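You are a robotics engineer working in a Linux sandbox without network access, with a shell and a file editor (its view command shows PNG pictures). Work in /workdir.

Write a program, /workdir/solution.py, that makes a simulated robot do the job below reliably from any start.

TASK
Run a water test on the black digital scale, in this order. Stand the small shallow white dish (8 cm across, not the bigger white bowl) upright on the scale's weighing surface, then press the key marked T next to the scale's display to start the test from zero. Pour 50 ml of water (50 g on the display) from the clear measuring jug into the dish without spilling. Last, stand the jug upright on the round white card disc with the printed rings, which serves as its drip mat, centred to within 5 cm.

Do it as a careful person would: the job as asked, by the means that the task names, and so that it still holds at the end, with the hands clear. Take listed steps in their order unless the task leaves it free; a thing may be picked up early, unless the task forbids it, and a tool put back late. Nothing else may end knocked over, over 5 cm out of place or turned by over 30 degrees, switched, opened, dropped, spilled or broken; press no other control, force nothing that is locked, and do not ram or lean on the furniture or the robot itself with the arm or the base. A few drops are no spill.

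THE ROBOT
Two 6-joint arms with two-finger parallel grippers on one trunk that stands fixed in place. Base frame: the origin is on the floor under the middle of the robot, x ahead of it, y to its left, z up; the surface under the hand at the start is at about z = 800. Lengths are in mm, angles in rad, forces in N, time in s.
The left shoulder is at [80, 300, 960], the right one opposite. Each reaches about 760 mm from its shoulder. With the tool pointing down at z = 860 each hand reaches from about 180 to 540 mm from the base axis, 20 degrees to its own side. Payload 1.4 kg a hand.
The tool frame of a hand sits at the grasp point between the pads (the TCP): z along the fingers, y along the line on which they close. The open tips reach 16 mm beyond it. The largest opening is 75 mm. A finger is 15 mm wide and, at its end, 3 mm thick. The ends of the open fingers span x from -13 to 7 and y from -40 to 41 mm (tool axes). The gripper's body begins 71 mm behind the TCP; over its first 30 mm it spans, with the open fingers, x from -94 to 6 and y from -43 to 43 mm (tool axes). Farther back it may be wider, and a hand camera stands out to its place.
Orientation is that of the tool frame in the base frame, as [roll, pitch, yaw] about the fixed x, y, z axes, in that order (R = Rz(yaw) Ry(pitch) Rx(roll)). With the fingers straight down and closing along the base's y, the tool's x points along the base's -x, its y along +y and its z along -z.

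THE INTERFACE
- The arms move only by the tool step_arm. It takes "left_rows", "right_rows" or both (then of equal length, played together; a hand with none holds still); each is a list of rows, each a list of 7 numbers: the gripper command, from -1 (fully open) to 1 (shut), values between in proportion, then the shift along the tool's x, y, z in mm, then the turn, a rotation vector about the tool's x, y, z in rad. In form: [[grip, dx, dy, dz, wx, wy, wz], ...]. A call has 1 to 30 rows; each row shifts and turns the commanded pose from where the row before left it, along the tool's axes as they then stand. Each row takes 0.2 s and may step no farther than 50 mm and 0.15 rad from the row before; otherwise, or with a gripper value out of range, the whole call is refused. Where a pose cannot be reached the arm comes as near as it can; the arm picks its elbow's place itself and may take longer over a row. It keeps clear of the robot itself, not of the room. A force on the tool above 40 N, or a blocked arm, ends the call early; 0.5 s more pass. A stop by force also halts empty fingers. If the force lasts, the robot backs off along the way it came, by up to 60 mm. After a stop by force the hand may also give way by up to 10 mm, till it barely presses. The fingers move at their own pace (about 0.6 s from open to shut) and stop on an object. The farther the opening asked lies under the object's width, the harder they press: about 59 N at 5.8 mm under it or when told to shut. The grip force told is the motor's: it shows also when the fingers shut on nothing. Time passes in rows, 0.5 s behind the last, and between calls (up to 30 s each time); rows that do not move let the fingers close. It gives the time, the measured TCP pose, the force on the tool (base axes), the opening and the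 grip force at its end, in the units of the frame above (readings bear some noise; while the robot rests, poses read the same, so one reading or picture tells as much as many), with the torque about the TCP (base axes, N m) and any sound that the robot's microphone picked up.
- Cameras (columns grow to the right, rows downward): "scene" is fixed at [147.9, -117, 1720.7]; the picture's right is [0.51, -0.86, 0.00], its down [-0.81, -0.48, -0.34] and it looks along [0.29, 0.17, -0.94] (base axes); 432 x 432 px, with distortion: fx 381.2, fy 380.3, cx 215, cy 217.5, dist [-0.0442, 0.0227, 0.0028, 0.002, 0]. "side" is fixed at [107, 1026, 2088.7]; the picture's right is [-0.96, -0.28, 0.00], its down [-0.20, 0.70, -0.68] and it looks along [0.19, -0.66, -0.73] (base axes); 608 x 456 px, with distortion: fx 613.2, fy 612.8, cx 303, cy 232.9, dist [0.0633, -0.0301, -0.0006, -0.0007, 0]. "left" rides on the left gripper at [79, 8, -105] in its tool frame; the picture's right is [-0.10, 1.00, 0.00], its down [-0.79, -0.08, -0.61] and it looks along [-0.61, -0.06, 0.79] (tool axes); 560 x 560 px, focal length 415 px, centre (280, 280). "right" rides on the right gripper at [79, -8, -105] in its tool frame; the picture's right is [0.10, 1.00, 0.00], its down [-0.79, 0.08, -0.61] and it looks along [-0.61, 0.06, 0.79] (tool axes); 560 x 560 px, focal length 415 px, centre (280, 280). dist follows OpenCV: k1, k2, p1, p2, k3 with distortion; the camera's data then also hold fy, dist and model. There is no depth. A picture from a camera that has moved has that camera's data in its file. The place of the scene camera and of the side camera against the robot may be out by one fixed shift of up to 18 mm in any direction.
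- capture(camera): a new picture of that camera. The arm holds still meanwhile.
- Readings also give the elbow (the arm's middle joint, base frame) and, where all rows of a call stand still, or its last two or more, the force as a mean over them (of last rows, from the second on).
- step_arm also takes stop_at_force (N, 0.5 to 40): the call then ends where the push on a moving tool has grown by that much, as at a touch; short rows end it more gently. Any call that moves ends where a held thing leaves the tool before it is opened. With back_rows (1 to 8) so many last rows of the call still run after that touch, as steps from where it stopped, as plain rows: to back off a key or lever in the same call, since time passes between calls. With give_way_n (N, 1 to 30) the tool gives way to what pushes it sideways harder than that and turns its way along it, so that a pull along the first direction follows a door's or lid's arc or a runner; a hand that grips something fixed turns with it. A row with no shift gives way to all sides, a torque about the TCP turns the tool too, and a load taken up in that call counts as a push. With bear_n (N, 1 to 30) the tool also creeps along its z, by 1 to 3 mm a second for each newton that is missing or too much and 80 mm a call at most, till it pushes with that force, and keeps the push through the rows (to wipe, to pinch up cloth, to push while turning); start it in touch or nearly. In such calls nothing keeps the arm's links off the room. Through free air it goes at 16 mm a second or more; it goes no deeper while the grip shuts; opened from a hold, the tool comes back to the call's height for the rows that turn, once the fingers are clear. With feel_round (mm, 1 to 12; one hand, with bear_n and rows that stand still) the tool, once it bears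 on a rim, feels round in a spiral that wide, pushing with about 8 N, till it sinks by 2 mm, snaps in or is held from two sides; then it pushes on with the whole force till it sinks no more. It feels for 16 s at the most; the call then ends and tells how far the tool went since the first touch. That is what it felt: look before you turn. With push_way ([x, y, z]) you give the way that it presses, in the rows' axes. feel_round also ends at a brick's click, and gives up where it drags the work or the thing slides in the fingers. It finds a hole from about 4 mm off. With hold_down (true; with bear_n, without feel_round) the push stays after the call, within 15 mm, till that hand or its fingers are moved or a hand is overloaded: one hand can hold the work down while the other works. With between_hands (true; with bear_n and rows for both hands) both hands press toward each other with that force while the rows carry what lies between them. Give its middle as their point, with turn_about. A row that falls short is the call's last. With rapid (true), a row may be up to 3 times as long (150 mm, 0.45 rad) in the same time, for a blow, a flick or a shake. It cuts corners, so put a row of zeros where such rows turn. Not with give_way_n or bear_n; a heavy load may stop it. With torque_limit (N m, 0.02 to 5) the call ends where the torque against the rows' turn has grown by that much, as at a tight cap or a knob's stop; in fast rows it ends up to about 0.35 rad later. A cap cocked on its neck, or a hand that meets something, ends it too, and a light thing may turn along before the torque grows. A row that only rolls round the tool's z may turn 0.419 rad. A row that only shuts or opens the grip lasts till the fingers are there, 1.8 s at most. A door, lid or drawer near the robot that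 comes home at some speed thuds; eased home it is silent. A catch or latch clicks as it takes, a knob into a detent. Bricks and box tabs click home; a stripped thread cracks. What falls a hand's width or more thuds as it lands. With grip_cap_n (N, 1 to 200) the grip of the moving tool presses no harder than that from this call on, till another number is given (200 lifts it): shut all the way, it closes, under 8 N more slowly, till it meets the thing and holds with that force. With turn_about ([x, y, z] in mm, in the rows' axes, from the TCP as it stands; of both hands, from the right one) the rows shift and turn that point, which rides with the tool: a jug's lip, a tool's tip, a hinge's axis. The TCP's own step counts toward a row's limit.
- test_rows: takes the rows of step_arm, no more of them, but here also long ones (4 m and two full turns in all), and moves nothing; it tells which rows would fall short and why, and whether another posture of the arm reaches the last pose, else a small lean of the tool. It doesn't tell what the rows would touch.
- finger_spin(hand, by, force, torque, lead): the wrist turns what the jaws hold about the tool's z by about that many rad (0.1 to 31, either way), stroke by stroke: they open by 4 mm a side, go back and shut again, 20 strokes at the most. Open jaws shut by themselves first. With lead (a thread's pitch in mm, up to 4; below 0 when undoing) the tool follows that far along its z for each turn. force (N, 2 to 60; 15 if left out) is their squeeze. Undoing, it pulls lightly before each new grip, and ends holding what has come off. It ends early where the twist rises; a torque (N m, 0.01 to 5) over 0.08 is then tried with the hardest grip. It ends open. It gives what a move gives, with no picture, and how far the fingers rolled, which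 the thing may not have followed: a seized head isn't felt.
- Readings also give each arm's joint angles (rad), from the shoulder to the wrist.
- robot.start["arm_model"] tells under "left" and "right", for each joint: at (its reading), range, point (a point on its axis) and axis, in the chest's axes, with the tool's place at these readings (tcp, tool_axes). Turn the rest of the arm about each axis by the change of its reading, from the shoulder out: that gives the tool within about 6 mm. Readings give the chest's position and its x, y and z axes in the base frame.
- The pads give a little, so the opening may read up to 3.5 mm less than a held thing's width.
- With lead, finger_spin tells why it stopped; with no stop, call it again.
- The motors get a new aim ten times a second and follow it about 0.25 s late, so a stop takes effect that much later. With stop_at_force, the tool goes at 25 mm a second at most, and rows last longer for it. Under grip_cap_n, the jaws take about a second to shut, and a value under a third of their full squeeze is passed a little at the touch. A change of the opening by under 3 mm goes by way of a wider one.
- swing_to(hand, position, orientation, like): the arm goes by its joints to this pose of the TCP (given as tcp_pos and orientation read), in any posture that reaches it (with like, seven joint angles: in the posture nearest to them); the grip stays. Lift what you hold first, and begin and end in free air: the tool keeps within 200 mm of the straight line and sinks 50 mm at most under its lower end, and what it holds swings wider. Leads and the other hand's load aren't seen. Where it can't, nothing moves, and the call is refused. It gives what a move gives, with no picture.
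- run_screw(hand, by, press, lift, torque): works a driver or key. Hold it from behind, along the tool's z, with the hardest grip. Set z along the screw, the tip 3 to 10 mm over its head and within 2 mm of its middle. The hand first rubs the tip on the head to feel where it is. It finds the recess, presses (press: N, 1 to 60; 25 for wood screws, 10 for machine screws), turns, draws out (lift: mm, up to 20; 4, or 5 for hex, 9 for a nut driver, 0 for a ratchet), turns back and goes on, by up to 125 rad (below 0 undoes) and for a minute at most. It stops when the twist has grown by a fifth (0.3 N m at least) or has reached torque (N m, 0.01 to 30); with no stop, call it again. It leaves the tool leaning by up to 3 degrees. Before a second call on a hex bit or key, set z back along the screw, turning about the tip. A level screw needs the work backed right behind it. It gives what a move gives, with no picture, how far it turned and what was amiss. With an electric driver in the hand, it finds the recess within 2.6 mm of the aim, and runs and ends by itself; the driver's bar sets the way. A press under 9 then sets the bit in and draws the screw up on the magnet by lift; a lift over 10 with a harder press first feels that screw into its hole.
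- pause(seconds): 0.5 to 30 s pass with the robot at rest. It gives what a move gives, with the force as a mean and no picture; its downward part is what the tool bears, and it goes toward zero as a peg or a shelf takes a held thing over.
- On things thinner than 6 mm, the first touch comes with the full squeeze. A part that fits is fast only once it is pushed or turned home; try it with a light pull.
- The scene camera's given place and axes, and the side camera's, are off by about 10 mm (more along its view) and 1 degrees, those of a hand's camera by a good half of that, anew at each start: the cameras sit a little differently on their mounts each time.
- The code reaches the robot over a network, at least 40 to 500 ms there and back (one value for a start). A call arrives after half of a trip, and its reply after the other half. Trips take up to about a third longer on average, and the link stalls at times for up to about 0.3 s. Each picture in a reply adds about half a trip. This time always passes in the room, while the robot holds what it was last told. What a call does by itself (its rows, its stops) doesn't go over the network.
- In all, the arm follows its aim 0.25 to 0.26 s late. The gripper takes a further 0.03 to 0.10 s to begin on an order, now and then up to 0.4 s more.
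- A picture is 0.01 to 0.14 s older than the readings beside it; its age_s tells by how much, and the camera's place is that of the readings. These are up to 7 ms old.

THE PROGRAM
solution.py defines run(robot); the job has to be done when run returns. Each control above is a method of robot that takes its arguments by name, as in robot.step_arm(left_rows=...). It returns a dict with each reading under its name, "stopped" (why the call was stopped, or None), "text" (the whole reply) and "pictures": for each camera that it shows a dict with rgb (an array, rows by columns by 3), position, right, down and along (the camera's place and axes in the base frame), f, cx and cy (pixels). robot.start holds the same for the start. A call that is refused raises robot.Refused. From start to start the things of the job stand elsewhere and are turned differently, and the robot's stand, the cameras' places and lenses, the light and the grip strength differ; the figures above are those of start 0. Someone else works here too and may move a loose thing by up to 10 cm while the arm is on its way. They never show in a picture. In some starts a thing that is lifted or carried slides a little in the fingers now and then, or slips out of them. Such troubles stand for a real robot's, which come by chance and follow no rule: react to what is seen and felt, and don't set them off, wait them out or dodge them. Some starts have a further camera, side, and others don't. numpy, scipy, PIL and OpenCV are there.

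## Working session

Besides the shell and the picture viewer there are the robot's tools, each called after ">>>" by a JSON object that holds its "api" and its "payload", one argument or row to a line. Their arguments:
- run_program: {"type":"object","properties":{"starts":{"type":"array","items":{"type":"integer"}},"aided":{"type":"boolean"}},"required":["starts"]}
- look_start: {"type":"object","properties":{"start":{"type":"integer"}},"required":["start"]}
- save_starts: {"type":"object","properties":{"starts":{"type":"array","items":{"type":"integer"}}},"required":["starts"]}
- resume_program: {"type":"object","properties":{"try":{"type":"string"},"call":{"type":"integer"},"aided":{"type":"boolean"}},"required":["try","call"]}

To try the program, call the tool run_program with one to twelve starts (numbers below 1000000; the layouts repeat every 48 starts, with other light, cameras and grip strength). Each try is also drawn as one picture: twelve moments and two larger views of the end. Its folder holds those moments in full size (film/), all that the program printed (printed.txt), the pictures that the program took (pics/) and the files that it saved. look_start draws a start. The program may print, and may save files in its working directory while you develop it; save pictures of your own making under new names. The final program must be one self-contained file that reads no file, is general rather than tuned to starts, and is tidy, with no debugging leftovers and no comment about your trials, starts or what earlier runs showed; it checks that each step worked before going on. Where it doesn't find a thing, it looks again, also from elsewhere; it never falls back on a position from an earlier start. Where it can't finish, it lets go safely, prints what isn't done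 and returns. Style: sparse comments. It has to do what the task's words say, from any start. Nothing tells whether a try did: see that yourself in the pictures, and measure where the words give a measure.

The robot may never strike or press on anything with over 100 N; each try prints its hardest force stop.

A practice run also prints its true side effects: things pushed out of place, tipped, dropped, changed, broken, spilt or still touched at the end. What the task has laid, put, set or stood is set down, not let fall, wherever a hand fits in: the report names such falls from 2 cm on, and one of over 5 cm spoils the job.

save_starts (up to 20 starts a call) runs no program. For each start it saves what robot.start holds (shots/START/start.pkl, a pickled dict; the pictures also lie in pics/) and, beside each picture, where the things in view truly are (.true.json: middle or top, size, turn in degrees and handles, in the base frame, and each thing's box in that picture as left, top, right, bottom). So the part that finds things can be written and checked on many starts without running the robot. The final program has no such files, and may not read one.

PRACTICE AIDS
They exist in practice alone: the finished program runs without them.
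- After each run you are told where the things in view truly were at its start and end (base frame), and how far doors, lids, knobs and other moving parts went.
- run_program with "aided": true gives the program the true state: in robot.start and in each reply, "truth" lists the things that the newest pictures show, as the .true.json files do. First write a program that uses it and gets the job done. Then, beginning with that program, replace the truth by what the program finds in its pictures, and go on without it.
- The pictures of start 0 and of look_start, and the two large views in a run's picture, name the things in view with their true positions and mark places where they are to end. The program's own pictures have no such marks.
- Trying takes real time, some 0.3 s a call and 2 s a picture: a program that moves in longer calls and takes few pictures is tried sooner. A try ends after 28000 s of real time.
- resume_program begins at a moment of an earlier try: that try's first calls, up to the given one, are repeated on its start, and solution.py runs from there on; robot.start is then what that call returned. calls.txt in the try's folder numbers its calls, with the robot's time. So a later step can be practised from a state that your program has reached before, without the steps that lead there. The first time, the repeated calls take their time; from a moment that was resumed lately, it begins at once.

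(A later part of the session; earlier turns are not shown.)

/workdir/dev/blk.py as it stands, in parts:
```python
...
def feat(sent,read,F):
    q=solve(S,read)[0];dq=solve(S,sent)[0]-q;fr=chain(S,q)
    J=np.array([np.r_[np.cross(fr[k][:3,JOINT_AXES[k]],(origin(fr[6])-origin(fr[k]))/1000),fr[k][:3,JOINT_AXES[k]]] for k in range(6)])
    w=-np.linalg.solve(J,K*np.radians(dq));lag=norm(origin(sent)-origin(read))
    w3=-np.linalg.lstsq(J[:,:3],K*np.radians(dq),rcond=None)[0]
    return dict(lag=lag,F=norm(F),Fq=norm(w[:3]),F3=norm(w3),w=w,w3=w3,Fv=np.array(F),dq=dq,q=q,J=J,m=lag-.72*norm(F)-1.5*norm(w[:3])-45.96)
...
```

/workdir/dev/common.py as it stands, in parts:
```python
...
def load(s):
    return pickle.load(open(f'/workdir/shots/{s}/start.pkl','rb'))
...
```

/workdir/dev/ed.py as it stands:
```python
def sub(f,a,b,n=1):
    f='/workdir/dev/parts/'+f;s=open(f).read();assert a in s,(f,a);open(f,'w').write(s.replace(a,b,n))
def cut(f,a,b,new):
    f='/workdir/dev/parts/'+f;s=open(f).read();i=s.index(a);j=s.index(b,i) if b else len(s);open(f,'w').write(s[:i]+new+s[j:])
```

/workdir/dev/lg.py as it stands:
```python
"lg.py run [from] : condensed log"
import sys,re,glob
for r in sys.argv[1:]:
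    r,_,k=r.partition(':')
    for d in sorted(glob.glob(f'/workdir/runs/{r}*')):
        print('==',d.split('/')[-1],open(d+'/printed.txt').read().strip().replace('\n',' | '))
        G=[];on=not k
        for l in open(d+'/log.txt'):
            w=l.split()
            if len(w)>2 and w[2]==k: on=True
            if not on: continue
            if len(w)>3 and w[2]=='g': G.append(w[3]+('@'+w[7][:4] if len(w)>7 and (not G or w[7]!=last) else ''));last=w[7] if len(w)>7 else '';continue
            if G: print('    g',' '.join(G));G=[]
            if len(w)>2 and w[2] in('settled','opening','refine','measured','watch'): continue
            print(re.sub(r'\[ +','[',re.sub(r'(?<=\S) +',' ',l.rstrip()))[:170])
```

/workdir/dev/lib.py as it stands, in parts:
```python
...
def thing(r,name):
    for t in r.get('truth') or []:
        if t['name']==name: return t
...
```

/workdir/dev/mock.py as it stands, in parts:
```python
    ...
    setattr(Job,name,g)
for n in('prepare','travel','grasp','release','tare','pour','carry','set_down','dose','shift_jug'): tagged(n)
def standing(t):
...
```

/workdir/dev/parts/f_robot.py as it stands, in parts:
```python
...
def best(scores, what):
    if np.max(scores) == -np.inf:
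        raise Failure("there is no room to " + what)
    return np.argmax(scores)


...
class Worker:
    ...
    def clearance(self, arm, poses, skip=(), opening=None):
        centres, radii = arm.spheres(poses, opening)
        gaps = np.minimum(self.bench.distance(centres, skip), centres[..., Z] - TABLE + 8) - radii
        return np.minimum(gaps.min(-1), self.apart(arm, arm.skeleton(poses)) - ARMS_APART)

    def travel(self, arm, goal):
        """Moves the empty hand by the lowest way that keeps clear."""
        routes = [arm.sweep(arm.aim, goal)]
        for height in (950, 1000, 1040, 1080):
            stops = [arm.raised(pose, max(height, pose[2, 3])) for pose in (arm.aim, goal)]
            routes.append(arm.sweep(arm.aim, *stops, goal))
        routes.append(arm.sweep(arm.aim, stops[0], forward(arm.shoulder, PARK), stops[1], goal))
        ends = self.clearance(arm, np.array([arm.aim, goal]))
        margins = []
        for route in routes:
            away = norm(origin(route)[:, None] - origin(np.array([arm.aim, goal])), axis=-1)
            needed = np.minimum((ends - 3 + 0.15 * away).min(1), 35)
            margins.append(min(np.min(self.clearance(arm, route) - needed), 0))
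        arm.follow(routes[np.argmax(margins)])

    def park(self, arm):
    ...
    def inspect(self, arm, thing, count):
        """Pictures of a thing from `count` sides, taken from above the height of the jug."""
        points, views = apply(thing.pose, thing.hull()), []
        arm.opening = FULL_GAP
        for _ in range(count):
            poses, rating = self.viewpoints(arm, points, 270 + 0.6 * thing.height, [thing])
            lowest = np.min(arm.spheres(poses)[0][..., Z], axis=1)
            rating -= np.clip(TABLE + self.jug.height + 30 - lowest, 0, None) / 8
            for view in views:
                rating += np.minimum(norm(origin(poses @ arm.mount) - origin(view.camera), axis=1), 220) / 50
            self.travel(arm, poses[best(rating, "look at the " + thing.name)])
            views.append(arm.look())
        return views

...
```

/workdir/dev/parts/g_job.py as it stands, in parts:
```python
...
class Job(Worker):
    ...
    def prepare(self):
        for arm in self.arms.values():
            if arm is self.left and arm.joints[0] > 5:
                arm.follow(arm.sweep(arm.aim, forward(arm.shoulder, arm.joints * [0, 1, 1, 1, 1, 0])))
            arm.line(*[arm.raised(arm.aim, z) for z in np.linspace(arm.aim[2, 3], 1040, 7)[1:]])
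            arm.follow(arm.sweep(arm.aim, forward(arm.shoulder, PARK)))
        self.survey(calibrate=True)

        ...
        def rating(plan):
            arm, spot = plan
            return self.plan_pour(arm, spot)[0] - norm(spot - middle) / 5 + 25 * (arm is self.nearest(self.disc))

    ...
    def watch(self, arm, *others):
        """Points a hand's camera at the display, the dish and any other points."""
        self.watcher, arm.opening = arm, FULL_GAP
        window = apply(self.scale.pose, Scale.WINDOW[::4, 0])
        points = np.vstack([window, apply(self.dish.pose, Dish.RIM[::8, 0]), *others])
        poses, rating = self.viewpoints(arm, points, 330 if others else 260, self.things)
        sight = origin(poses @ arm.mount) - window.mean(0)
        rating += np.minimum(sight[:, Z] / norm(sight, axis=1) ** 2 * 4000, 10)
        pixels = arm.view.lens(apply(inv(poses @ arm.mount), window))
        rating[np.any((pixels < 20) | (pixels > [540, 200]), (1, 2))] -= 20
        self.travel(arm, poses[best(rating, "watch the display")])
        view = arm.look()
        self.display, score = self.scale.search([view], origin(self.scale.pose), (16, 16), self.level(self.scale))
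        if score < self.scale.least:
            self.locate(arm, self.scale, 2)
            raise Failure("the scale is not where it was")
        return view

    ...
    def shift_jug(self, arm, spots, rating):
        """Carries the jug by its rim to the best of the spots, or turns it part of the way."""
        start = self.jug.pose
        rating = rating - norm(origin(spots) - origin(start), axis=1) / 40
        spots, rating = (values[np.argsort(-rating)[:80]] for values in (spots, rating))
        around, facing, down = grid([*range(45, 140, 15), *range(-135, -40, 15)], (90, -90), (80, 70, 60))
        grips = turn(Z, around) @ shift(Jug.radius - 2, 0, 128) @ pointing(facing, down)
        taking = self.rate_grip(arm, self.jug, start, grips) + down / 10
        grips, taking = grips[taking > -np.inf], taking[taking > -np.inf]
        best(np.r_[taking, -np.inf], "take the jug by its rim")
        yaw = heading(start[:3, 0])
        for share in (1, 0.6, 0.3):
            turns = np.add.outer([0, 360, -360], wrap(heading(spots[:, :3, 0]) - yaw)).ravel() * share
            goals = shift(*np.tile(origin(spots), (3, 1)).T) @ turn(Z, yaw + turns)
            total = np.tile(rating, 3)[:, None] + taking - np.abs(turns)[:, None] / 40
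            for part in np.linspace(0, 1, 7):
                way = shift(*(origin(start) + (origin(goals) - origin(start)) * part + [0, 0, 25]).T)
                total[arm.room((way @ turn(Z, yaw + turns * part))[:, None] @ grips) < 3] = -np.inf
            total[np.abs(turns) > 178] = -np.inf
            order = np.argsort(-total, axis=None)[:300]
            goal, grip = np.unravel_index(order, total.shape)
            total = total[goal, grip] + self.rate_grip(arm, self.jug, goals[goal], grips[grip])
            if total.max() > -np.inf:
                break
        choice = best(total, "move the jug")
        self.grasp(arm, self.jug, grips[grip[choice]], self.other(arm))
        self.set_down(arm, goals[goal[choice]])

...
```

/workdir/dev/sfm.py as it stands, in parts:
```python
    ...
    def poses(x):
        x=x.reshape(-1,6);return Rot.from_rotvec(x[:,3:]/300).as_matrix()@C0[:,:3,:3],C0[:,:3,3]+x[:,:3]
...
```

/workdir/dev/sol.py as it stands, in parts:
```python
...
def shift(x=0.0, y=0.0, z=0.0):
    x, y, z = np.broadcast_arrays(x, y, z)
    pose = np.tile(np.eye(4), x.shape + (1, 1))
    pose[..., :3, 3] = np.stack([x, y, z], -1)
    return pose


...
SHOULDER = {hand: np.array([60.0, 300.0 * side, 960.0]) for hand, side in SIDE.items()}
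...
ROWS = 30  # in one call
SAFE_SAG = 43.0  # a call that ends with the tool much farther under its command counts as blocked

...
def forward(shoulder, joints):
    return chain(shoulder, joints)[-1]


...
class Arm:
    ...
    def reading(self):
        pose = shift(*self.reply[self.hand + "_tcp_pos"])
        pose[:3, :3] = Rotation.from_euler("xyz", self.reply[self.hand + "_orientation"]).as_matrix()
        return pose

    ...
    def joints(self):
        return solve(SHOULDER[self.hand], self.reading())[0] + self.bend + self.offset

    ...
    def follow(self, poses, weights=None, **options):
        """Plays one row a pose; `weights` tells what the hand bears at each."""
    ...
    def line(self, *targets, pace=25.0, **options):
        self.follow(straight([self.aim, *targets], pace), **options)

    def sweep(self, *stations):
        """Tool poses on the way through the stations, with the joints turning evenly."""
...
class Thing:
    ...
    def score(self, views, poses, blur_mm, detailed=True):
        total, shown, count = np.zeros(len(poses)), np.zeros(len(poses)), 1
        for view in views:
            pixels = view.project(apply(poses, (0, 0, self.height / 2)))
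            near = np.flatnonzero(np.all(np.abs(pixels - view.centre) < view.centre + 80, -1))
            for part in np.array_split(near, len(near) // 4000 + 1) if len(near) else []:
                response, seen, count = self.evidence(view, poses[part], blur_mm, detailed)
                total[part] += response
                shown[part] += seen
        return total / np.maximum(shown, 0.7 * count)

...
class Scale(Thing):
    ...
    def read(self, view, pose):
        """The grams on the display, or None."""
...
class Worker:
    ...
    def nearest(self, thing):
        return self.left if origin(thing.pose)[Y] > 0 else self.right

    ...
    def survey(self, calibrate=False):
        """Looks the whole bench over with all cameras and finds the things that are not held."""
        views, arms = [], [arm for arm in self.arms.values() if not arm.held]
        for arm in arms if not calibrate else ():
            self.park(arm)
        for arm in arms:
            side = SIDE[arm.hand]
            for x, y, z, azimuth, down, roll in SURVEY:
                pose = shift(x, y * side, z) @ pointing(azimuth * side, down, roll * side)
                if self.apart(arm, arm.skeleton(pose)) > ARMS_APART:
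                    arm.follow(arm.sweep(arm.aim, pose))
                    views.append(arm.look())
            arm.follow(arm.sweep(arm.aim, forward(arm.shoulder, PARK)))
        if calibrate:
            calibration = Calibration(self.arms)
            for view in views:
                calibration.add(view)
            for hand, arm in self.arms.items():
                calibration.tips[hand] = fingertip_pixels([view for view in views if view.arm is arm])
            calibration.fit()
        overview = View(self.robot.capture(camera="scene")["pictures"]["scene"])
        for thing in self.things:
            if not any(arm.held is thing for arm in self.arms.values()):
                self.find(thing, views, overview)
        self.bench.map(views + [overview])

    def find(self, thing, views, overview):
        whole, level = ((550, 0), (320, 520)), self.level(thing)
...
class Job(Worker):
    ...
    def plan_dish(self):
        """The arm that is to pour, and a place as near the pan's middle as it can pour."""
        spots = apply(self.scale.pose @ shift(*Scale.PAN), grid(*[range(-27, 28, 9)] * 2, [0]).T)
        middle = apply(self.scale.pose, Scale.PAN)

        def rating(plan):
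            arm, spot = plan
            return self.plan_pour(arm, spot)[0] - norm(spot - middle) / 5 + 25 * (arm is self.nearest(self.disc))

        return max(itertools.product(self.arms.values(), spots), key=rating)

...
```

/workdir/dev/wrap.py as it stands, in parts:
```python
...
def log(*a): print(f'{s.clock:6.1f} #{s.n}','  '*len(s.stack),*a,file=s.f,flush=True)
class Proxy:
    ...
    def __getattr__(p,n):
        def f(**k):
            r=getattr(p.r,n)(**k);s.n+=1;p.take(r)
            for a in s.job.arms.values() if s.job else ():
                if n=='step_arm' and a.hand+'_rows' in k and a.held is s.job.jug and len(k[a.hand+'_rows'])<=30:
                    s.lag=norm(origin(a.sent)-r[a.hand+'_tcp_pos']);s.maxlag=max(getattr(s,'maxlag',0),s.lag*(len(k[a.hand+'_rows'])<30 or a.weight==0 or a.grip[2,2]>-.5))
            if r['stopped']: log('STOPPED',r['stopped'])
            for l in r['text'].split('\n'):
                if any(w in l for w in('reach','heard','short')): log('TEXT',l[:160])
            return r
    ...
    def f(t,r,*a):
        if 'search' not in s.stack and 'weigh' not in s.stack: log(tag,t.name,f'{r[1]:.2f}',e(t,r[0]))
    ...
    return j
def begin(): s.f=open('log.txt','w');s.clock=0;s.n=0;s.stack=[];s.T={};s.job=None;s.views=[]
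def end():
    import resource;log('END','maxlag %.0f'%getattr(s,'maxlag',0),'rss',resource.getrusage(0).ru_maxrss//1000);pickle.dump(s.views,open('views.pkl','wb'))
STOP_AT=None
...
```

```bash
cd /workdir/dev; python3 - <<'E'
from ed import *
cut('f_robot.py','    def travel(','        routes = [arm.sweep(arm.aim, goal)]','''    def route(self, arm, goal):
        """The lowest way for the empty hand that keeps clear, and the clearance that it lacks."""
''')
sub('f_robot.py','''        margins = []
''','''        lacks = []
''')
sub('f_robot.py','''            margins.append(min(np.min(self.clearance(arm, route) - needed), 0))
        arm.follow(routes[np.argmax(margins)])
''','''            lacks.append(max(np.max(needed - self.clearance(arm, route)), 0))
        return routes[np.argmin(lacks)], min(lacks)

    def travel(self, arm, goal):
        arm.follow(self.route(arm, goal)[0])

    def travel_to_best(self, arm, goals, rating, what):
        """Goes to the goal that rates best once the way there is counted in."""
        routes = {}
        while (choice := best(rating, what)) not in routes:
            routes[choice], lack = self.route(arm, goals[choice])
            rating[choice] -= lack / 5
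        arm.follow(routes[choice])
''')
sub('f_robot.py','''self.travel(arm, poses[best(rating, "look at the " + thing.name)])''','''self.travel_to_best(arm, poses, rating, "look at the " + thing.name)''')
sub('g_job.py','''self.travel(arm, poses[best(rating, "watch the display")])''','''self.travel_to_best(arm, poses, rating, "watch the display")''')
sub('g_job.py','''            if arm is self.left and arm.joints[0] > 5:
                arm.follow(arm.sweep(arm.aim, forward(arm.shoulder, arm.joints * [0, 1, 1, 1, 1, 0])))
''','''            if arm is self.left and arm.joints[0] > 5:
                arm.line(shift(y=arm.shoulder[Y] - arm.aim[Y, 3]) @ arm.aim)
''')
sub('f_robot.py','''    if np.max(scores) == -np.inf:''','''    if np.max(scores, initial=-np.inf) == -np.inf:''')
sub('g_job.py','best(np.r_[taking, -np.inf], "take','best(taking, "take')
E
sed -i "s/for n in('prepare','travel',/for n in('prepare','travel','travel_to_best',/" mock.py; sh build.sh; python3 --version; python3 mock.py 19 44 2 31 38 32 | cut -c1-230; python3 - <<'E'
from common import *
for s in range(48):
    st=load(s);print(s,np.round(st['left_tcp_pos']).astype(int).tolist(),np.round(st['right_tcp_pos']).astype(int).tolist(),end=' | ' if s%3<2 else '\n')
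E
```

```text
Python 3.13.15
19 done r sh 1 t 368 cpu 10 dish [0. 0.] off 0 room:-1rel aim:-1rel table:4gra arms:172pou clutter:61car things:6car lag:-47car heldclut:14car v:-14car z:-44car jug:17pou
44 done r sh 1 t 366 cpu 6 dish [-0.  0.] off 0 room:3car aim:4 table:4gra arms:178tra clutter:-10pre things:4car lag:-46car heldclut:156gra v:-18car z:-44car jug:15pou
2 done r sh 2 t 402 cpu 6 dish [0. 0.] off 0 room:5 aim:5 table:4gra arms:175tra clutter:6pre things:6car lag:-47car heldclut:110car v:-15car z:-41car jug:13car
31 done r sh 0 t 316 cpu 6 dish [-9. -9.] off 0 room:4pre aim:4pre table:4gra arms:183pou clutter:19pre things:5car lag:-47car heldclut:62car v:-16car z:-41car jug:15car
38 done r sh 1 t 358 cpu 7 dish [-9. -9.] off 0 room:4pre aim:4pre table:4gra arms:175gra clutter:24pre things:5car lag:-47car heldclut:26car v:-16car z:-41car jug:15car
32 done r sh 0 t 311 cpu 6 dish [-0.  0.] off 0 room:3car aim:4 table:4gra arms:164gra clutter:105car things:4car lag:-46car heldclut:70car v:-20car z:-44car jug:15car
0 [397, 300, 884] [498, -299, 878] | 1 [398, 303, 885] [306, -300, 884] | 2 [239, 498, 986] [394, -300, 885]
3 [398, 299, 885] [398, -303, 884] | 4 [397, 299, 885] [397, -303, 885] | 5 [396, 301, 885] [398, -298, 884]
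6 [396, 300, 887] [307, -303, 884] | 7 [398, 303, 885] [306, -302, 884] | 8 [398, 299, 885] [306, -302, 884]
9 [398, 299, 885] [485, -197, 878] | 10 [396, 301, 887] [307, -302, 885] | 11 [399, 301, 885] [398, -301, 884]
12 [398, 300, 885] [296, -245, 884] | 13 [252, 483, 885] [400, -301, 885] | 14 [397, 302, 886] [303, -300, 885]
15 [224, 507, 889] [497, -299, 873] | 16 [219, 511, 887] [306, -300, 884] | 17 [398, 300, 885] [306, -302, 884]
18 [396, 301, 897] [417, -299, 902] | 19 [397, 300, 888] [499, -300, 887] | 20 [398, 303, 885] [499, -298, 891]
21 [394, 300, 892] [306, -300, 885] | 22 [248, 487, 883] [378, -408, 885] | 23 [398, 298, 886] [307, -303, 885]
24 [398, 300, 887] [398, -299, 886] | 25 [394, 301, 889] [484, -196, 878] | 26 [397, 299, 887] [398, -303, 886]
27 [397, 300, 884] [399, -298, 884] | 28 [400, 299, 888] [499, -302, 888] | 29 [397, 302, 885] [498, -301, 885]
30 [399, 299, 886] [399, -300, 885] | 31 [242, 497, 895] [399, -300, 885] | 32 [398, 299, 884] [301, -244, 884]
33 [225, 505, 884] [396, -299, 885] | 34 [399, 299, 888] [400, -300, 886] | 35 [398, 302, 886] [307, -302, 885]
36 [398, 297, 886] [306, -302, 884] | 37 [400, 298, 885] [397, -303, 884] | 38 [246, 491, 885] [307, -301, 885]
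39 [288, 571, 887] [303, -302, 884] | 40 [398, 303, 885] [497, -304, 882] | 41 [399, 301, 886] [399, -301, 886]
42 [397, 297, 885] [306, -299, 884] | 43 [397, 301, 886] [398, -300, 886] | 44 [252, 478, 980] [307, -300, 884]
45 [396, 299, 885] [397, -300, 884] | 46 [398, 303, 885] [497, -300, 883] | 47 [393, 300, 889] [378, -408, 885]
```

```bash
cd /workdir; printf "import sys; sys.path.insert(0,'/workdir/dev')\nfrom wrap import run\n" > dev/stub.py; cp dev/stub.py solution.py
```

```text
(no output)
```

>>> {"api": "run_program", "payload": {
  "starts": [13,23,15],
  "aided": true
}}

```text
start 13: the program ran to its end; ended at 387 s after 290 calls; force stops 0; side effects: none; picture: runs/039_start13/film.png
truly, at the start (base frame, mm): dip dish middle [464.0, 293.0, 815.0], turned 136.0 degrees; kitchen scale pan top [708.0, 90.0, 818.0], turned -90.0 degrees; kitchen scale tare button middle [604.0, 35.0, 819.0], slid to -0.0 (shut 0.0, open 2.0); measuring jug middle [579.0, -193.0, 872.0], turned 82.0 degrees; braiding disc middle [705.0, -295.0, 801.0], turned -120.0 degrees; spray bottle middle [455.0, 575.0, 935.0], turned -180.0 degrees; spray bottle trigger middle [492.0, 575.0, 1025.0], turned to -0.0 degrees (shut 0.0, open 20.0); sponge middle [565.0, 575.0, 816.0]; steel bench block middle [695.0, -520.0, 810.0], turned -85.0 degrees; chasing hammer middle [423.0, -747.0, 812.0], turned 88.0 degrees; order card middle [535.0, -685.0, 800.0], turned -87.0 degrees; copper blank middle [765.0, -525.0, 801.0], turned -90.0 degrees; rubber stamp middle [690.0, -630.0, 839.0], turned -10.0 degrees; silver bangle middle [695.0, 480.0, 804.0], turned -90.0 degrees
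truly, at the end (base frame, mm): dip dish middle [671.0, 70.0, 833.0], turned 105.0 degrees; kitchen scale pan top [708.0, 90.0, 818.0], turned -90.0 degrees; kitchen scale tare button middle [604.0, 35.0, 819.0], slid to -0.0 (shut 0.0, open 2.0); measuring jug middle [697.0, -306.0, 874.0], turned -106.0 degrees; braiding disc middle [705.0, -295.0, 801.0], turned -120.0 degrees; spray bottle trigger middle [492.0, 575.0, 1025.0], turned to -0.0 degrees (shut 0.0, open 20.0); spray bottle middle [455.0, 575.0, 935.0], turned -180.0 degrees
truly, parts that move: kitchen scale tare button slides from 0 (shut) to 2 (open) mm: -0 at the start, -0 to 1.2 on the way, -0 at the end; spray bottle trigger turns from 0 (shut) to 20 (open) degrees: -0 at the start, -0 to -0 on the way, -0 at the end; tweezer leg turns from 0 (shut) to 8 (open) degrees: -0 at the start, -0 to -0 on the way, -0 at the end; amber bracelet second link turns from 0 (shut) to 100 (open) degrees: -0 at the start, -0 to -0 on the way, -0 at the end; dark bracelet fourth link turns from 0 (shut) to 100 (open) degrees: -0 at the start, -0 to -0 on the way, -0 at the end; eye pin bag zip turns from 0 (shut) to 80 (open) degrees: -0 at the start, -0 to -0 on the way, -0 at the end; dark bracelet last link turns from 0 (shut) to 100 (open) degrees: -0 at the start, -0 to -0 on the way, -0 at the end; earring hook turns from 0 (shut) to 80 (open) degrees: 0 at the start, 0 to 0 on the way, 0 at the end
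the dish is not where it was
the display shows 49 g
done

start 23: the program ran to its end; ended at 488 s after 277 calls; force stops 0; side effects: none; picture: runs/039_start23/film.png
truly, at the start (base frame, mm): dip dish middle [477.0, 258.0, 815.0], turned 9.0 degrees; kitchen scale pan top [708.0, 190.0, 818.0], turned -90.0 degrees; kitchen scale tare button middle [604.0, 135.0, 819.0], slid to -0.0 (shut 0.0, open 2.0); measuring jug middle [494.0, -212.0, 872.0], turned -90.0 degrees; braiding disc middle [689.0, -67.0, 801.0], turned -147.0 degrees; kitchen scale middle [690.0, 190.0, 809.0], turned -90.0 degrees; chasing hammer middle [423.0, -647.0, 812.0], turned 88.0 degrees; gift box lid middle [695.0, 405.0, 824.0], turned -86.0 degrees; gift box middle [695.0, 405.0, 815.0], turned -86.0 degrees; order card middle [535.0, -585.0, 800.0], turned -87.0 degrees; spray bottle middle [455.0, 675.0, 935.0], turned -180.0 degrees; steel bench block middle [695.0, -420.0, 810.0], turned -85.0 degrees; spray bottle trigger middle [492.0, 675.0, 1025.0], turned to -0.0 degrees (shut 0.0, open 20.0); silver bangle middle [695.0, 580.0, 804.0], turned -90.0 degrees; sponge middle [565.0, 675.0, 816.0]; copper wire reel middle [790.0, 435.0, 810.0], turned -90.0 degrees
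truly, at the end (base frame, mm): dip dish middle [701.0, 191.0, 833.0], turned -14.0 degrees; kitchen scale pan top [708.0, 190.0, 818.0], turned -90.0 degrees; kitchen scale tare button middle [604.0, 135.0, 819.0], slid to -0.0 (shut 0.0, open 2.0); measuring jug middle [691.0, -85.0, 874.0], turned -69.0 degrees; braiding disc middle [689.0, -67.0, 801.0], turned -147.0 degrees
truly, parts that move: kitchen scale tare button slides from 0 (shut) to 2 (open) mm: -0 at the start, -0 to 0.9 on the way, -0 at the end; spray bottle trigger turns from 0 (shut) to 20 (open) degrees: -0 at the start, -0 to -0 on the way, -0 at the end; tweezer leg turns from 0 (shut) to 8 (open) degrees: -0 at the start, -0 to -0 on the way, -0 at the end; head pin bag zip turns from 0 (shut) to 80 (open) degrees: -0 at the start, -0 to -0 on the way, -0 at the end; amber bracelet first link turns from 0 (shut) to 100 (open) degrees: -0 at the start, -0 to -0 on the way, -0 at the end; dark bracelet last link turns from 0 (shut) to 100 (open) degrees: -0 at the start, -0 to -0 on the way, -0 at the end; eye pin bag zip turns from 0 (shut) to 80 (open) degrees: -0 at the start, -0 to -0 on the way, -0 at the end; green bag zip turns from 0 (shut) to 80 (open) degrees: -0 at the start, -0 to -0 on the way, -0 at the end
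the dish is not where it was
the display shows 51 g
done

start 15: the program ran to its end; ended at 359 s after 226 calls; force stops 0; side effects: none; picture: runs/039_start15/film.png
truly, at the start (base frame, mm): dip dish middle [445.0, 392.0, 815.0], turned -148.0 degrees; kitchen scale pan top [658.0, 140.0, 818.0], turned -90.0 degrees; kitchen scale tare button middle [554.0, 85.0, 819.0], slid to -0.0 (shut 0.0, open 2.0); measuring jug middle [421.0, -184.0, 872.0], turned 52.0 degrees; braiding disc middle [649.0, -150.0, 801.0], turned 151.0 degrees; spray bottle middle [405.0, 625.0, 935.0], turned -180.0 degrees; steel bench block middle [645.0, -470.0, 810.0], turned -85.0 degrees; copper blank middle [715.0, -475.0, 801.0], turned -90.0 degrees; leather tag middle [762.0, -424.0, 801.0], turned -96.0 degrees; bead bowl middle [795.0, -310.0, 826.0], turned -90.0 degrees; rubber stamp middle [640.0, -580.0, 839.0], turned -10.0 degrees; sponge middle [515.0, 625.0, 816.0]; leather tag middle [800.0, -420.0, 801.0], turned -82.0 degrees; order card middle [485.0, -635.0, 800.0], turned -87.0 degrees; chasing hammer middle [373.0, -697.0, 812.0], turned 88.0 degrees; eye pin bag middle [818.0, -108.0, 801.0], turned -90.0 degrees
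truly, at the end (base frame, mm): dip dish middle [633.0, 125.0, 833.0], turned 164.0 degrees; kitchen scale pan top [658.0, 140.0, 818.0], turned -90.0 degrees; kitchen scale tare button middle [554.0, 85.0, 819.0], slid to -0.0 (shut 0.0, open 2.0); measuring jug middle [642.0, -159.0, 874.0], turned -104.0 degrees; braiding disc middle [649.0, -150.0, 801.0], turned 151.0 degrees; spray bottle middle [405.0, 625.0, 935.0], turned -180.0 degrees
truly, parts that move: kitchen scale tare button slides from 0 (shut) to 2 (open) mm: -0 at the start, -0 to 0.9 on the way, -0 at the end; tweezer leg turns from 0 (shut) to 8 (open) degrees: -0 at the start, -0 to -0 on the way, -0 at the end; amber bracelet second link turns from 0 (shut) to 100 (open) degrees: -0 at the start, -0 to -0 on the way, -0 at the end; spray bottle trigger turns from 0 (shut) to 20 (open) degrees: -0 at the start, -0 to -0 on the way, -0 at the end; dark bracelet last link turns from 0 (shut) to 100 (open) degrees: -0 at the start, -0 to -0 on the way, -0 at the end; green bag zip turns from 0 (shut) to 80 (open) degrees: -0 at the start, -0 to -0 on the way, -0 at the end; press lever turns from -60 (shut) to 2 (open) degrees: -60 at the start, -60 to -60 on the way, -60 at the end; eye pin bag zip turns from 0 (shut) to 80 (open) degrees: -0 at the start, -0 to -0 on the way, -0 at the end
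the display shows 50 g
done
```

```bash
cd /workdir; cp dev/sol.py solution.py; cp dev/sol.py dev/good_039.py; python3 dev/lg.py 039_start13 039_start23 039_start15 | grep -v "search\|locate\|glimpse" | cut -c1-175
```

```text
== 039_start13 the dish is not where it was | the display shows 49 g | done
   0.0 #0 prepare
  14.2 #5 survey
  66.7 #49 cal 1.01 [-0. -0.3 -0.2 1.8 -0.5 2.6 -1.6 7.4 2.9 -0.5 0.1 -0. -0.2 0.4 -0.2 -0.2 0.2 -0. 3.7 -1.6 0.4 -3.2 0.3 -3.7 -0.1 0.1 0.1 0.2 -0.4 -1.7]
  66.7 #50 place_dish
 103.5 #54 grasp left dish left
 109.3 #59 MOVED dip dish [464.0, 293.0, 815.0] 136.0 -> [466.0, 295.0, 815.0] 137.0 0
 110.6 #60 MOVED dip dish [466.0, 295.0, 815.0] 137.0 -> [471.0, 301.0, 815.0] 136.0 0
 110.6 #61 MOVED dip dish [471.0, 301.0, 815.0] 136.0 -> [520.0, 358.0, 815.0] 134.0 0
 111.9 #62 FAIL the dish is not where it was
 114.5 #63 place_dish
 120.1 #69 grasp left dish left
 133.0 #82 grasped off [-0.1 0.7 -0.4] [0.2 0. 0.6] gap 11.8 lag 1 held err [0.8 1.5 -0.4] tilt 0/0 [800.0, 831.0]
 141.4 #84 carried off [2. -1. 5.2] [-0.2 -0.7 0.3] gap 10.7 lag 4 held err [-1.7 1.8 4. ] tilt 11/8 [834.0, 880.0]
 144.2 #88 fit dish 0.71 err [2.1 -3.5 -7.5] tilt 9/8
 144.2 #88 set_down left
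 148.6 #89 carried off [-1.1 1.4 -6.3] [0.2 0.3 0.1] gap 10.7 lag 11 held err [3.4 -3.7 -7.1] tilt 8/5 [815.0, 855.0]
 152.8 #91 released ['err [4.5 -6.3 3.5] tilt 8/0']
 155.5 #94 tare
 166.9 #103 TEXT heard: click
    g 0 0
 173.4 #109 pour
 173.4 #109 take_jug right
 190.1 #116 shift_jug right
 190.1 #116 grasp right jug left
 210.8 #131 grasped off [1.5 -1.9 1.1] [-0.5 -0.4 -0.3] gap 4.5 lag 9 held err [1.3 -2.8 1.1] tilt 1/1 yaw -1 [800.0, 946.0]
 210.8 #131 set_down right
 220.5 #133 carried off [-2.2 0.2 3.5] [0. -0.2 -0.2] gap 4.5 lag 3 held err [-3.7 -3.9 -1. ] tilt 0/2 yaw -2 [798.0, 951.0]
 220.5 #134 MOVED measuring jug [576.0, -173.0, 875.0] 13.0 -> [578.0, -172.0, 872.0] 14.0 0
 224.7 #135 released ['err [-3.6 -5. 0.5] tilt 0/0 yaw -2']
 235.6 #141 shift_jug right
 235.6 #141 grasp right jug left
 258.1 #157 grasped off [3.7 -0.8 1.4] [-0.1 -0.7 -0.3] gap 4.0 lag 4 held err [-0.5 -5.3 1.7] tilt 1/0 yaw -7 [800.0, 946.0]
 258.1 #157 set_down right
 266.1 #159 carried off [-0.1 2. 3.2] [-0.1 -0.7 -0. ] gap 4.0 lag 10 held err [-5.2 -4.2 1.1] tilt 1/1 yaw -7 [800.0, 946.0]
 270.5 #161 released ['err [-6.7 -7.1 0.5] tilt 0/0 yaw -7']
 281.1 #167 grasp right jug left
 305.6 #186 grasped off [-0.6 -0.1 -2.7] [0.5 1.1 -0.6] gap 9.8 lag 3 held err [1.8 1.9 -1.5] tilt 1/0 yaw -0 [800.0, 945.0]
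 317.3 #190 carried off [-1.2 -0.8 -1.4] [-0.2 0.4 0.2] gap 9.8 lag 44 held err [0.8 0.8 -2.5] tilt 33/36 yaw -1 [829.0, 1048.0]
 317.3 #191 fit jug 0.45 err [-1.4 -0. -1.1] tilt 35/36 yaw -1
 319.9 #194 fit jug 0.36 err [-1.8 -0.9 -2.1] tilt 39/40 yaw -1
    g 0@39.0
 319.9 #195 dose
    g 0@41.3 0@42.4 0@43.4 0@44.6 0@45.8 0@46.3 0@47.1 0@47.8 0@49.5 0@50.2 0@51.1 0@52.7 7@53.2 9 10 10 10 11 12 13 17@53.7 18 20 20 21 22 23 24 24 25 26 31@54.2 32 33 34 35 
 346.6 #272 stand_jug
 350.2 #273 set_down right
 356.6 #274 carried off [4.9 -0.1 5.9] [0.1 -1.2 0.1] gap 9.8 lag 15 held err [3.3 -1.7 4.1] tilt 1/1 yaw -4 [801.0, 949.0]
 362.2 #276 released ['err [-1.8 -0.6 0.5] tilt 0/0 yaw -3']
 369.5 #282 review
    g 49 49 49
 387.4 #290 END maxlag 57 rss 700
== 039_start23 the dish is not where it was | the display shows 51 g | done
   0.0 #0 prepare
  13.5 #4 survey
  76.3 #48 cal 0.66 [-0.5 -0.2 -0.1 1.6 -1.1 -3. -1.9 -6.5 -1.8 0.2 -0.1 -0.2 -0.4 -0.4 -1.6 -0. -0.3 0. 0.5 -0.5 -2.1 3. -0.7 1.7 -0.6 0.1 -0.1 0.4 0.4 -2. ]
  76.3 #49 place_dish
 115.5 #52 grasp left dish left
 120.4 #57 MOVED dip dish [477.0, 258.0, 815.0] 9.0 -> [485.0, 271.0, 815.0] 10.0 0
 122.2 #58 MOVED dip dish [485.0, 271.0, 815.0] 10.0 -> [511.0, 312.0, 815.0] 17.0 0
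 122.2 #58 FAIL the dish is not where it was
 122.2 #59 MOVED dip dish [511.0, 312.0, 815.0] 17.0 -> [527.0, 335.0, 815.0] 17.0 0
 124.9 #59 place_dish
 130.9 #65 grasp left dish left
 144.2 #75 grasped off [-1.1 1.3 -1.1] [0.3 0.2 -0.1] gap 9.9 lag 5 held err [-0.3 0.5 -2.2] tilt 0/2 [799.0, 833.0]
 150.8 #76 carried off [1. 0.8 5. ] [0. -0.6 0. ] gap 9.9 lag 5 held err [-0.4 -0.2 -4.1] tilt 9/11 [840.0, 888.0]
 153.0 #79 fit dish 0.66 err [-0.9 -1.1 -1.9] tilt 11/10
 153.0 #79 set_down left
 156.3 #80 carried off [-0.9 -0.5 -1.6] [0.2 0.2 -0.2] gap 9.9 lag 1 held err [-1. -1.4 -3.5] tilt 10/10 [814.0, 859.0]
 156.3 #81 MOVED dip dish [702.0, 191.0, 837.0] -13.0 -> [702.0, 191.0, 833.0] -13.0 0
 160.9 #82 released ['err [1. -0.8 4.3] tilt 10/0']
 163.9 #85 tare
 180.0 #97 TEXT heard: click
    g 0 0
 188.2 #103 pour
 188.2 #103 take_jug left
 207.2 #110 shift_jug right
 207.2 #110 grasp right jug left
 234.7 #128 grasped off [1.2 2.6 2.3] [1. -0.5 0.1] gap 4.8 lag 5 held err [-0.4 4.3 2.6] tilt 1/0 yaw 1 [800.0, 946.0]
 234.7 #128 set_down right
 247.3 #130 carried off [-0.6 -0.5 8.6] [0.8 -0.1 -0. ] gap 4.8 lag 4 held err [-4.4 -0.7 4.5] tilt 1/2 yaw 1 [798.0, 951.0]
 247.3 #131 MOVED measuring jug [438.0, 65.0, 875.0] 15.0 -> [440.0, 64.0, 872.0] 15.0 0
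 252.7 #132 released ['err [-5.9 -0. 0.5] tilt 0/0 yaw 1']
 266.4 #139 grasp left jug right
 291.2 #155 grasped off [0.1 -0.1 1.4] [-0.3 1. 0. ] gap 9.6 lag 5 held err [-0.9 -1.3 2.4] tilt 1/0 yaw 0 [800.0, 946.0]
 305.0 #159 carried off [0.2 -0.4 1.7] [0.2 0.3 -0.2] gap 9.6 lag 43 held err [0.1 -2.6 -2.4] tilt 33/36 yaw 0 [832.0, 1051.0]
 305.0 #160 fit jug 0.32 err [-1.5 -0.5 -0.2] tilt 33/36 yaw 1
 307.1 #162 fit jug 0.32 err [-0.6 1.2 -0.6] tilt 40/42 yaw 0
    g 0@39.4
 307.1 #163 dose
    g 0@41.7 0@42.6 0@43.7 0@44.4 0@45.5 0@46.6 0@47.6 0@49.0 0@49.6 0@51.1 6@52.1 9 12 13 20@52.7 23 25 32@52.5 33 33 38@53.6 42 45 51@48.7 51 51
 340.4 #207 stand_jug
 340.4 #207 take_jug right
 345.4 #208 set_down left
 351.9 #209 carried off [0.2 -2.7 7.2] [-0.8 -0.4 -0.1] gap 9.6 lag 14 held err [-0.5 -1.8 2.6] tilt 1/2 yaw 1 [798.0, 951.0]
 351.9 #210 MOVED measuring jug [439.0, 62.0, 875.0] 14.0 -> [442.0, 62.0, 872.0] 15.0 0
 357.1 #211 released ['err [-3.8 0.9 0.5] tilt 0/0 yaw 0']
 370.9 #218 shift_jug left
 370.9 #218 grasp left jug right
 396.8 #233 grasped off [0.5 -2.9 -1.2] [-0.6 -0. -0.4] gap 4.8 lag 7 held err [-4.4 -3.9 -1.1] tilt 1/0 yaw -1 [800.0, 946.0]
 396.8 #233 set_down left
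 403.5 #234 carried off [-1.1 -1.6 1.5] [-0.2 -0. -0.6] gap 4.8 lag 2 held err [-5.9 -1.8 -1.7] tilt 0/2 yaw -1 [799.0, 949.0]
 403.5 #235 MOVED measuring jug [498.0, -65.0, 874.0] -20.0 -> [500.0, -63.0, 872.0] -19.0 0
 408.0 #236 released ['err [-6.2 -2.1 0.5] tilt 0/0 yaw -1']
 420.8 #243 grasp right jug left
 447.4 #260 grasped off [0.9 -0.2 1.2] [0.8 0.8 -0.6] gap 9.6 lag 9 held err [0.8 1.6 2.1] tilt 1/0 yaw -1 [800.0, 946.0]
 447.4 #260 set_down right
 454.1 #261 carried off [0.4 -1.2 4. ] [0.7 -0.3 -0.7] gap 9.6 lag 15 held err [0.8 1.6 1.3] tilt 1/2 yaw -2 [800.0, 951.0]
 454.1 #262 MOVED measuring jug [690.0, -83.0, 876.0] -68.0 -> [691.0, -85.0, 874.0] -69.0 0
 460.0 #263 released ['err [-1.6 4.3 0.5] tilt 0/0 yaw -1']
 468.3 #269 review
    g 51 51 51
 487.4 #277 END maxlag 140 rss 775
== 039_start15 the display shows 50 g | done
   0.0 #0 prepare
  15.6 #5 survey
  75.3 #49 cal 0.69 [0. -0.2 -0.3 -3.1 0.9 -3.3 -3.7 -7.5 -3.2 0.1 -0.2 -0.1 0.2 -0.9 -1.8 0.2 -0.3 -0.2 3.4 0.7 -0. 0.8 -2.3 -7.4 0.1 0.4 0.2 -0.2 0.9 -2.6]
  75.3 #50 place_dish
 109.3 #54 grasp left dish left
 123.8 #65 grasped off [0.7 -0.2 1.2] [-0.1 0. -0. ] gap 9.8 lag 3 held err [-0.4 0.2 0.1] tilt 0/2 [799.0, 833.0]
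 132.7 #67 carried off [2.7 -0.2 8.8] [-0.4 -0.9 0.1] gap 9.8 lag 6 held err [0.7 -0.4 -0.6] tilt 3/5 [843.0, 881.0]
 135.9 #71 fit dish 0.70 err [1.3 -4.9 -2. ] tilt 4/4
 135.9 #71 set_down left
 138.9 #72 carried off [-1.1 -0.3 -1.6] [-0.1 0.3 -0.1] gap 9.6 lag 3 held err [1.6 -5.5 -3.8] tilt 2/2 [817.0, 851.0]
 143.3 #74 released ['err [2.8 -5.2 0.9] tilt 2/0']
 148.0 #77 tare
 163.6 #90 TEXT heard: click
    g 0 0
 168.3 #96 pour
 168.3 #96 take_jug right
 185.3 #103 shift_jug right
 185.3 #103 grasp right jug left
 210.7 #120 grasped off [2.6 -0.6 -0.5] [-0.5 -0.5 0.2] gap 3.6 lag 4 held err [1.2 -2.5 -0.4] tilt 1/0 yaw -1 [800.0, 946.0]
 210.7 #120 set_down right
 221.5 #122 carried off [-0. 1.1 2.4] [0.3 -0.2 0.3] gap 3.6 lag 7 held err [-2.9 -1.2 -0.4] tilt 0/1 yaw -2 [799.0, 947.0]
 225.9 #124 released ['err [-4.4 -1.6 0.5] tilt 0/0 yaw -2']
 236.7 #130 grasp right jug left
 261.4 #146 grasped off [1. -0.8 1.4] [0.5 0.8 -0.8] gap 9.8 lag 6 held err [2.5 -0.9 2.2] tilt 1/0 yaw -2 [800.0, 946.0]
 274.3 #150 carried off [-2.4 0.2 2.6] [0.1 -0.1 0.1] gap 9.8 lag 45 held err [-0.3 4. -1. ] tilt 33/35 yaw -1 [832.0, 1051.0]
 274.3 #151 fit jug 0.48 err [0.1 -1.4 1.2] tilt 34/35 yaw -0
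 278.5 #155 fit jug 0.52 err [-0.1 -1.9 1.5] tilt 40/40 yaw -1
    g 0@39.8
 278.5 #156 dose
    g 0@41.1 0@42.1 0@43.0 0@44.2 0@45.2 0@46.4 0@47.7 0@48.8 0@49.5 0@50.8 0@51.5 0@52.7 4@53.5 6 8 10 16@54.2 18 19 22 27@54.4 29 30 31 36@55.3 39 41 43 45 50@49.9 50 50
 312.1 #208 stand_jug
 316.6 #209 set_down right
 323.1 #210 carried off [3.7 0.4 3.1] [0.9 -0.9 -0.1] gap 9.8 lag 15 held err [2.3 -4.6 3. ] tilt 1/1 yaw -2 [801.0, 948.0]
 329.1 #212 released ['err [-1.6 -5.2 0.5] tilt 0/0 yaw -1']
 340.4 #218 review
    g 50 50 50
 359.1 #226 END maxlag 55 rss 691
```

View /workdir/runs/039_start23/film.png

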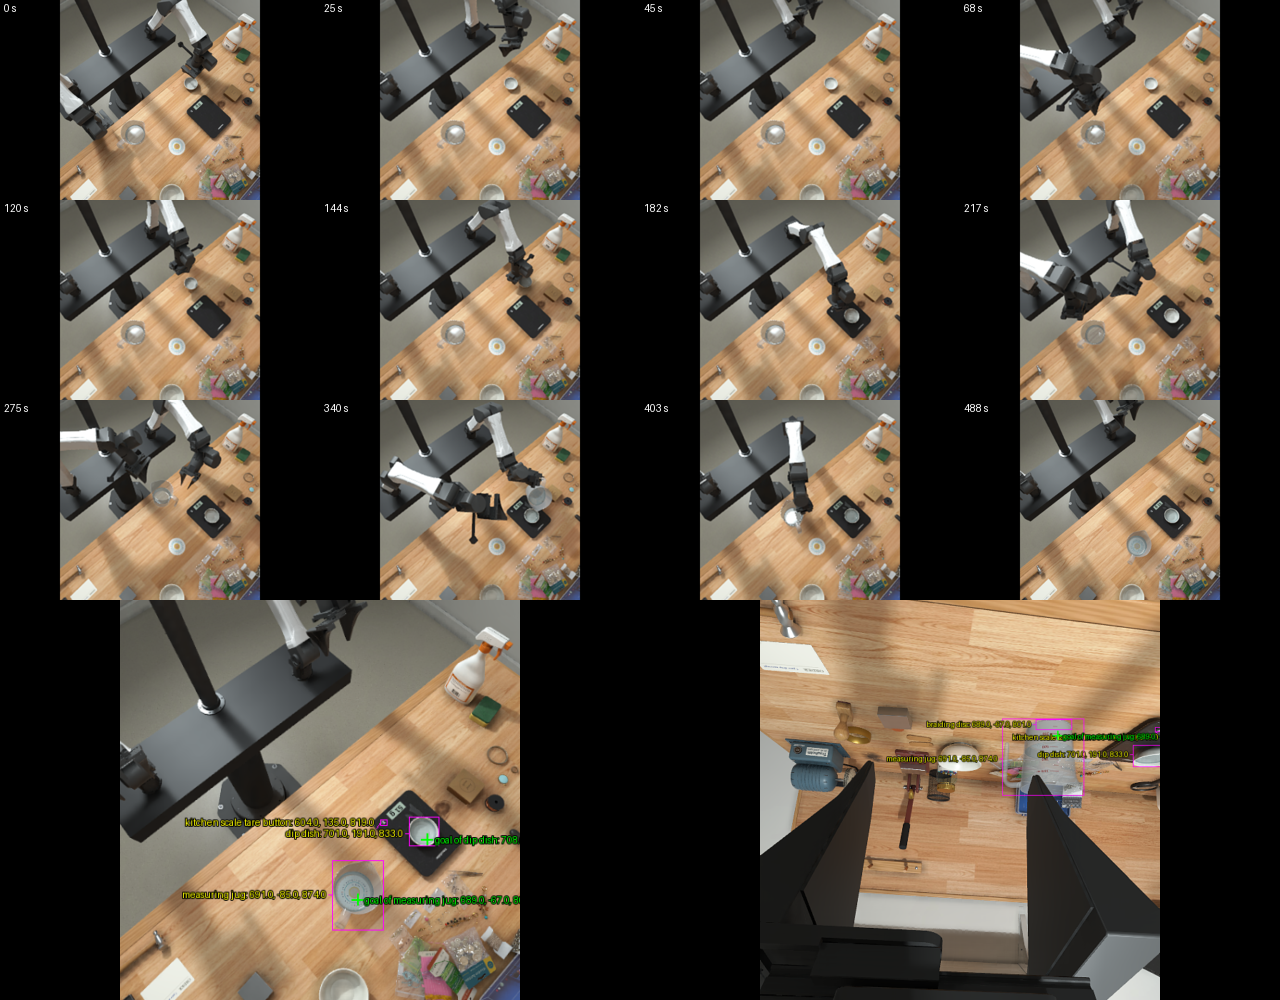

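```bash
cd /workdir/dev; python3 - <<'E'
from ed import *
sub('g_job.py','range(-27, 28, 9)','range(-18, 19, 6)')
sub('g_job.py','+ 25 * (arm is self.nearest(self.disc))','+ 12 * (arm is self.nearest(self.disc))')
sub('b_arm.py','SAFE_SAG = 43.0','SAFE_SAG = 41.0')
sub('f_robot.py','''                self.find(thing, views, overview)
''','''                self.find(thing, views, overview)
            for view in views:
                view.slopes.clear()
''')
sub('d_things.py','len(near) // 4000 + 1','len(near) // 1500 + 1')
s=open('wrap.py').read()
a=s.index("                if n=='step_arm' and a.hand");b=s.index("            if r['stopped']: log(")
s=s[:a]+'''                if n=='step_arm' and a.hand+'_rows' in k and a.held is s.job.jug and a.grip[2,2]>-.5 and a.lifted:
                    import blk;blk.S=SHOULDER[a.hand];a.reply=r;f=blk.feat(a.sent,a.reading(),r[a.hand+'_force']);s.lags.append((round(f['lag']),round(f['m']),s.n))
'''+s[b:]
s=s.replace("s.views=[]\n","s.views=[];s.lags=[]\n").replace("'maxlag %.0f'%getattr(s,'maxlag',0)","'lag',sorted(s.lags)[-2:],'m',sorted(s.lags,key=lambda l:l[1])[-2:]")
open('wrap.py','w').write(s)
E
sh build.sh; python3 mock.py 0 1 5 7 13 15 17 27 39 | cut -c1-230; cat > mem.py <<'E'
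import pickle,sys,resource,time,glob,json,numpy as np,cv2
import sol
from sol import *
rss=lambda:resource.getrusage(0).ru_maxrss//1000
print('import',rss())
from common import load
class R: start=load(13)
j=Job(R)
d='/workdir/runs/039_start13/';V=pickle.load(open(d+'views.pkl','rb'))[:14]
files=sorted(glob.glob(d+'pics/*.png'));files=[f for f in files if not f.split('/')[-1].startswith('000')]
views=[]
def pic(f):
    p=json.load(open(f[:-4]+'.json'));p['rgb']=cv2.imread(f)[...,::-1];return p
by={int(f.split('/')[-1][:3]):f for f in files}
print(list(by.items())[:3],V[0]['n'],list(json.load(open(files[0][:-4]+'.json'))))
E
python3 mem.py; cat rv.py | head -30
```

```text
0 done r sh 0 t 310 cpu 5 dish [-0.  0.] off 0 room:3car aim:4 table:4gra arms:173pou clutter:109rel things:4car lag:-44car heldclut:85car v:-14car z:-44car jug:14dos
1 done r sh 1 t 357 cpu 6 dish [-18.  -6.] off 0 room:4rel aim:4rel table:4gra arms:180tra clutter:94 things:5car lag:-44car heldclut:81car v:-15car z:-44car jug:19car
5 done r sh 0 t 310 cpu 5 dish [-6. -6.] off 0 room:4pre aim:5 table:4gra arms:183tra clutter:94car things:6car lag:-44car heldclut:45car v:-16car z:-41car jug:15car
7 done r sh 1 t 364 cpu 6 dish [-13.  -5.] off 0 room:4pre aim:4pre table:4gra arms:186gra clutter:75pre things:1car lag:-44car heldclut:45car v:-19car z:-44car jug:14pou
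13 done l sh 3 t 506 cpu 9 dish [-1.  0.] off 0 room:3car aim:3 table:4gra arms:179gra clutter:52pre things:3car lag:-43car heldclut:91car v:-24car z:-44car jug:13pou
15 done l sh 2 t 459 cpu 8 dish [-0.  0.] off 0 room:4rel aim:4rel table:4gra arms:183gra clutter:48rel things:5car lag:-44car heldclut:57car v:-19car z:-44car jug:13pou
17 done r sh 1 t 359 cpu 6 dish [-1.  1.] off 0 room:3car aim:3car table:4gra arms:182pou clutter:29pre things:2car lag:-44car heldclut:56car v:-14car z:-44car jug:13dos
27 done r sh 1 t 351 cpu 6 dish [0. 0.] off 0 room:4pre aim:4tra table:4gra arms:176tra clutter:82rel things:6car lag:-43car heldclut:58car v:-15car z:-41car jug:13car
39 done l sh 4 t 560 cpu 9 dish [-19.  13.] off 10 room:2rel aim:2rel table:4gra arms:173tra clutter:48pre things:2car lag:-44car heldclut:226gra v:-18car z:-44car jug:13pou
import 163
[(11, '/workdir/runs/039_start13/pics/011_left.png'), (14, '/workdir/runs/039_start13/pics/014_left.png'), (18, '/workdir/runs/039_start13/pics/018_left.png')] 8 ['position', 'right', 'down', 'along', 'f', 'cx', 'cy', 'age_s']
"views of a logged run"
import pickle,glob,cv2,numpy as np,sol,sv,sys
from common import save,montage
class A: pass
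def load(run):
    V=pickle.load(open(f'/workdir/runs/{run}/views.pkl','rb'))
    fs=[f for f in sorted(glob.glob(f'/workdir/runs/{run}/pics/*.png'),key=lambda f:int(f.split('/')[-1].split('_')[0])) if ('left' in f or 'right' in f) and '/000_' not in f]
    fs=fs[-len(V):]
    for d,f in zip(V,fs): d['file']=f
    return {d['n']:d for d in V}
def view(d):
    C=d['camera'];p=dict(rgb=cv2.imread(d['file'])[...,::-1],f=415.2,cx=280.,cy=280.,position=C[:3,3],right=C[:3,0],down=C[:3,1],along=C[:3,2])
    v=sol.View(p);v.free=sol.finger_mask(np.linalg.inv(d['tool'])@C,d['gap'],v.lens,v.free.shape);return v
TH={'dish':sol.Dish(),'disc':sol.Disc(),'scale':sol.Scale(),'jug':sol.Jug()}
def true(d,n):
    if n in('dish','jug'):
        t=d['T']['dip dish' if n=='dish' else 'measuring jug']
        if n=='dish': return sol.shift(*t['centre'][:2],t['centre'][2]-15)
        return sol.shift(*t['centre'])@sol.turn(2,t['yaw'])@sol.turn(1,-t['tilt'])@sol.shift(-14.7,0,-72.5)
    return sv.truepose(d['T'],n)
if __name__=='__main__':
    # rv.py cols size thing run:n,n,n ...
    ims=[];L=[]
    for a in sys.argv[4:]:
        run,ns=a.split(':');V=load(run)
        for n in ns.split(','):
            d=V[int(n)];v=view(d);im=v.rgb.astype(np.uint8).copy()
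            if sys.argv[3] in TH: im=sv.draw(v,TH[sys.argv[3]],true(d,sys.argv[3]))
            k=int(sys.argv[2]);ims.append(cv2.resize(im,(k,k),interpolation=cv2.INTER_AREA));L.append(run[9:]+':'+n)
    save('m.png',montage(ims,int(sys.argv[1]),L))
```

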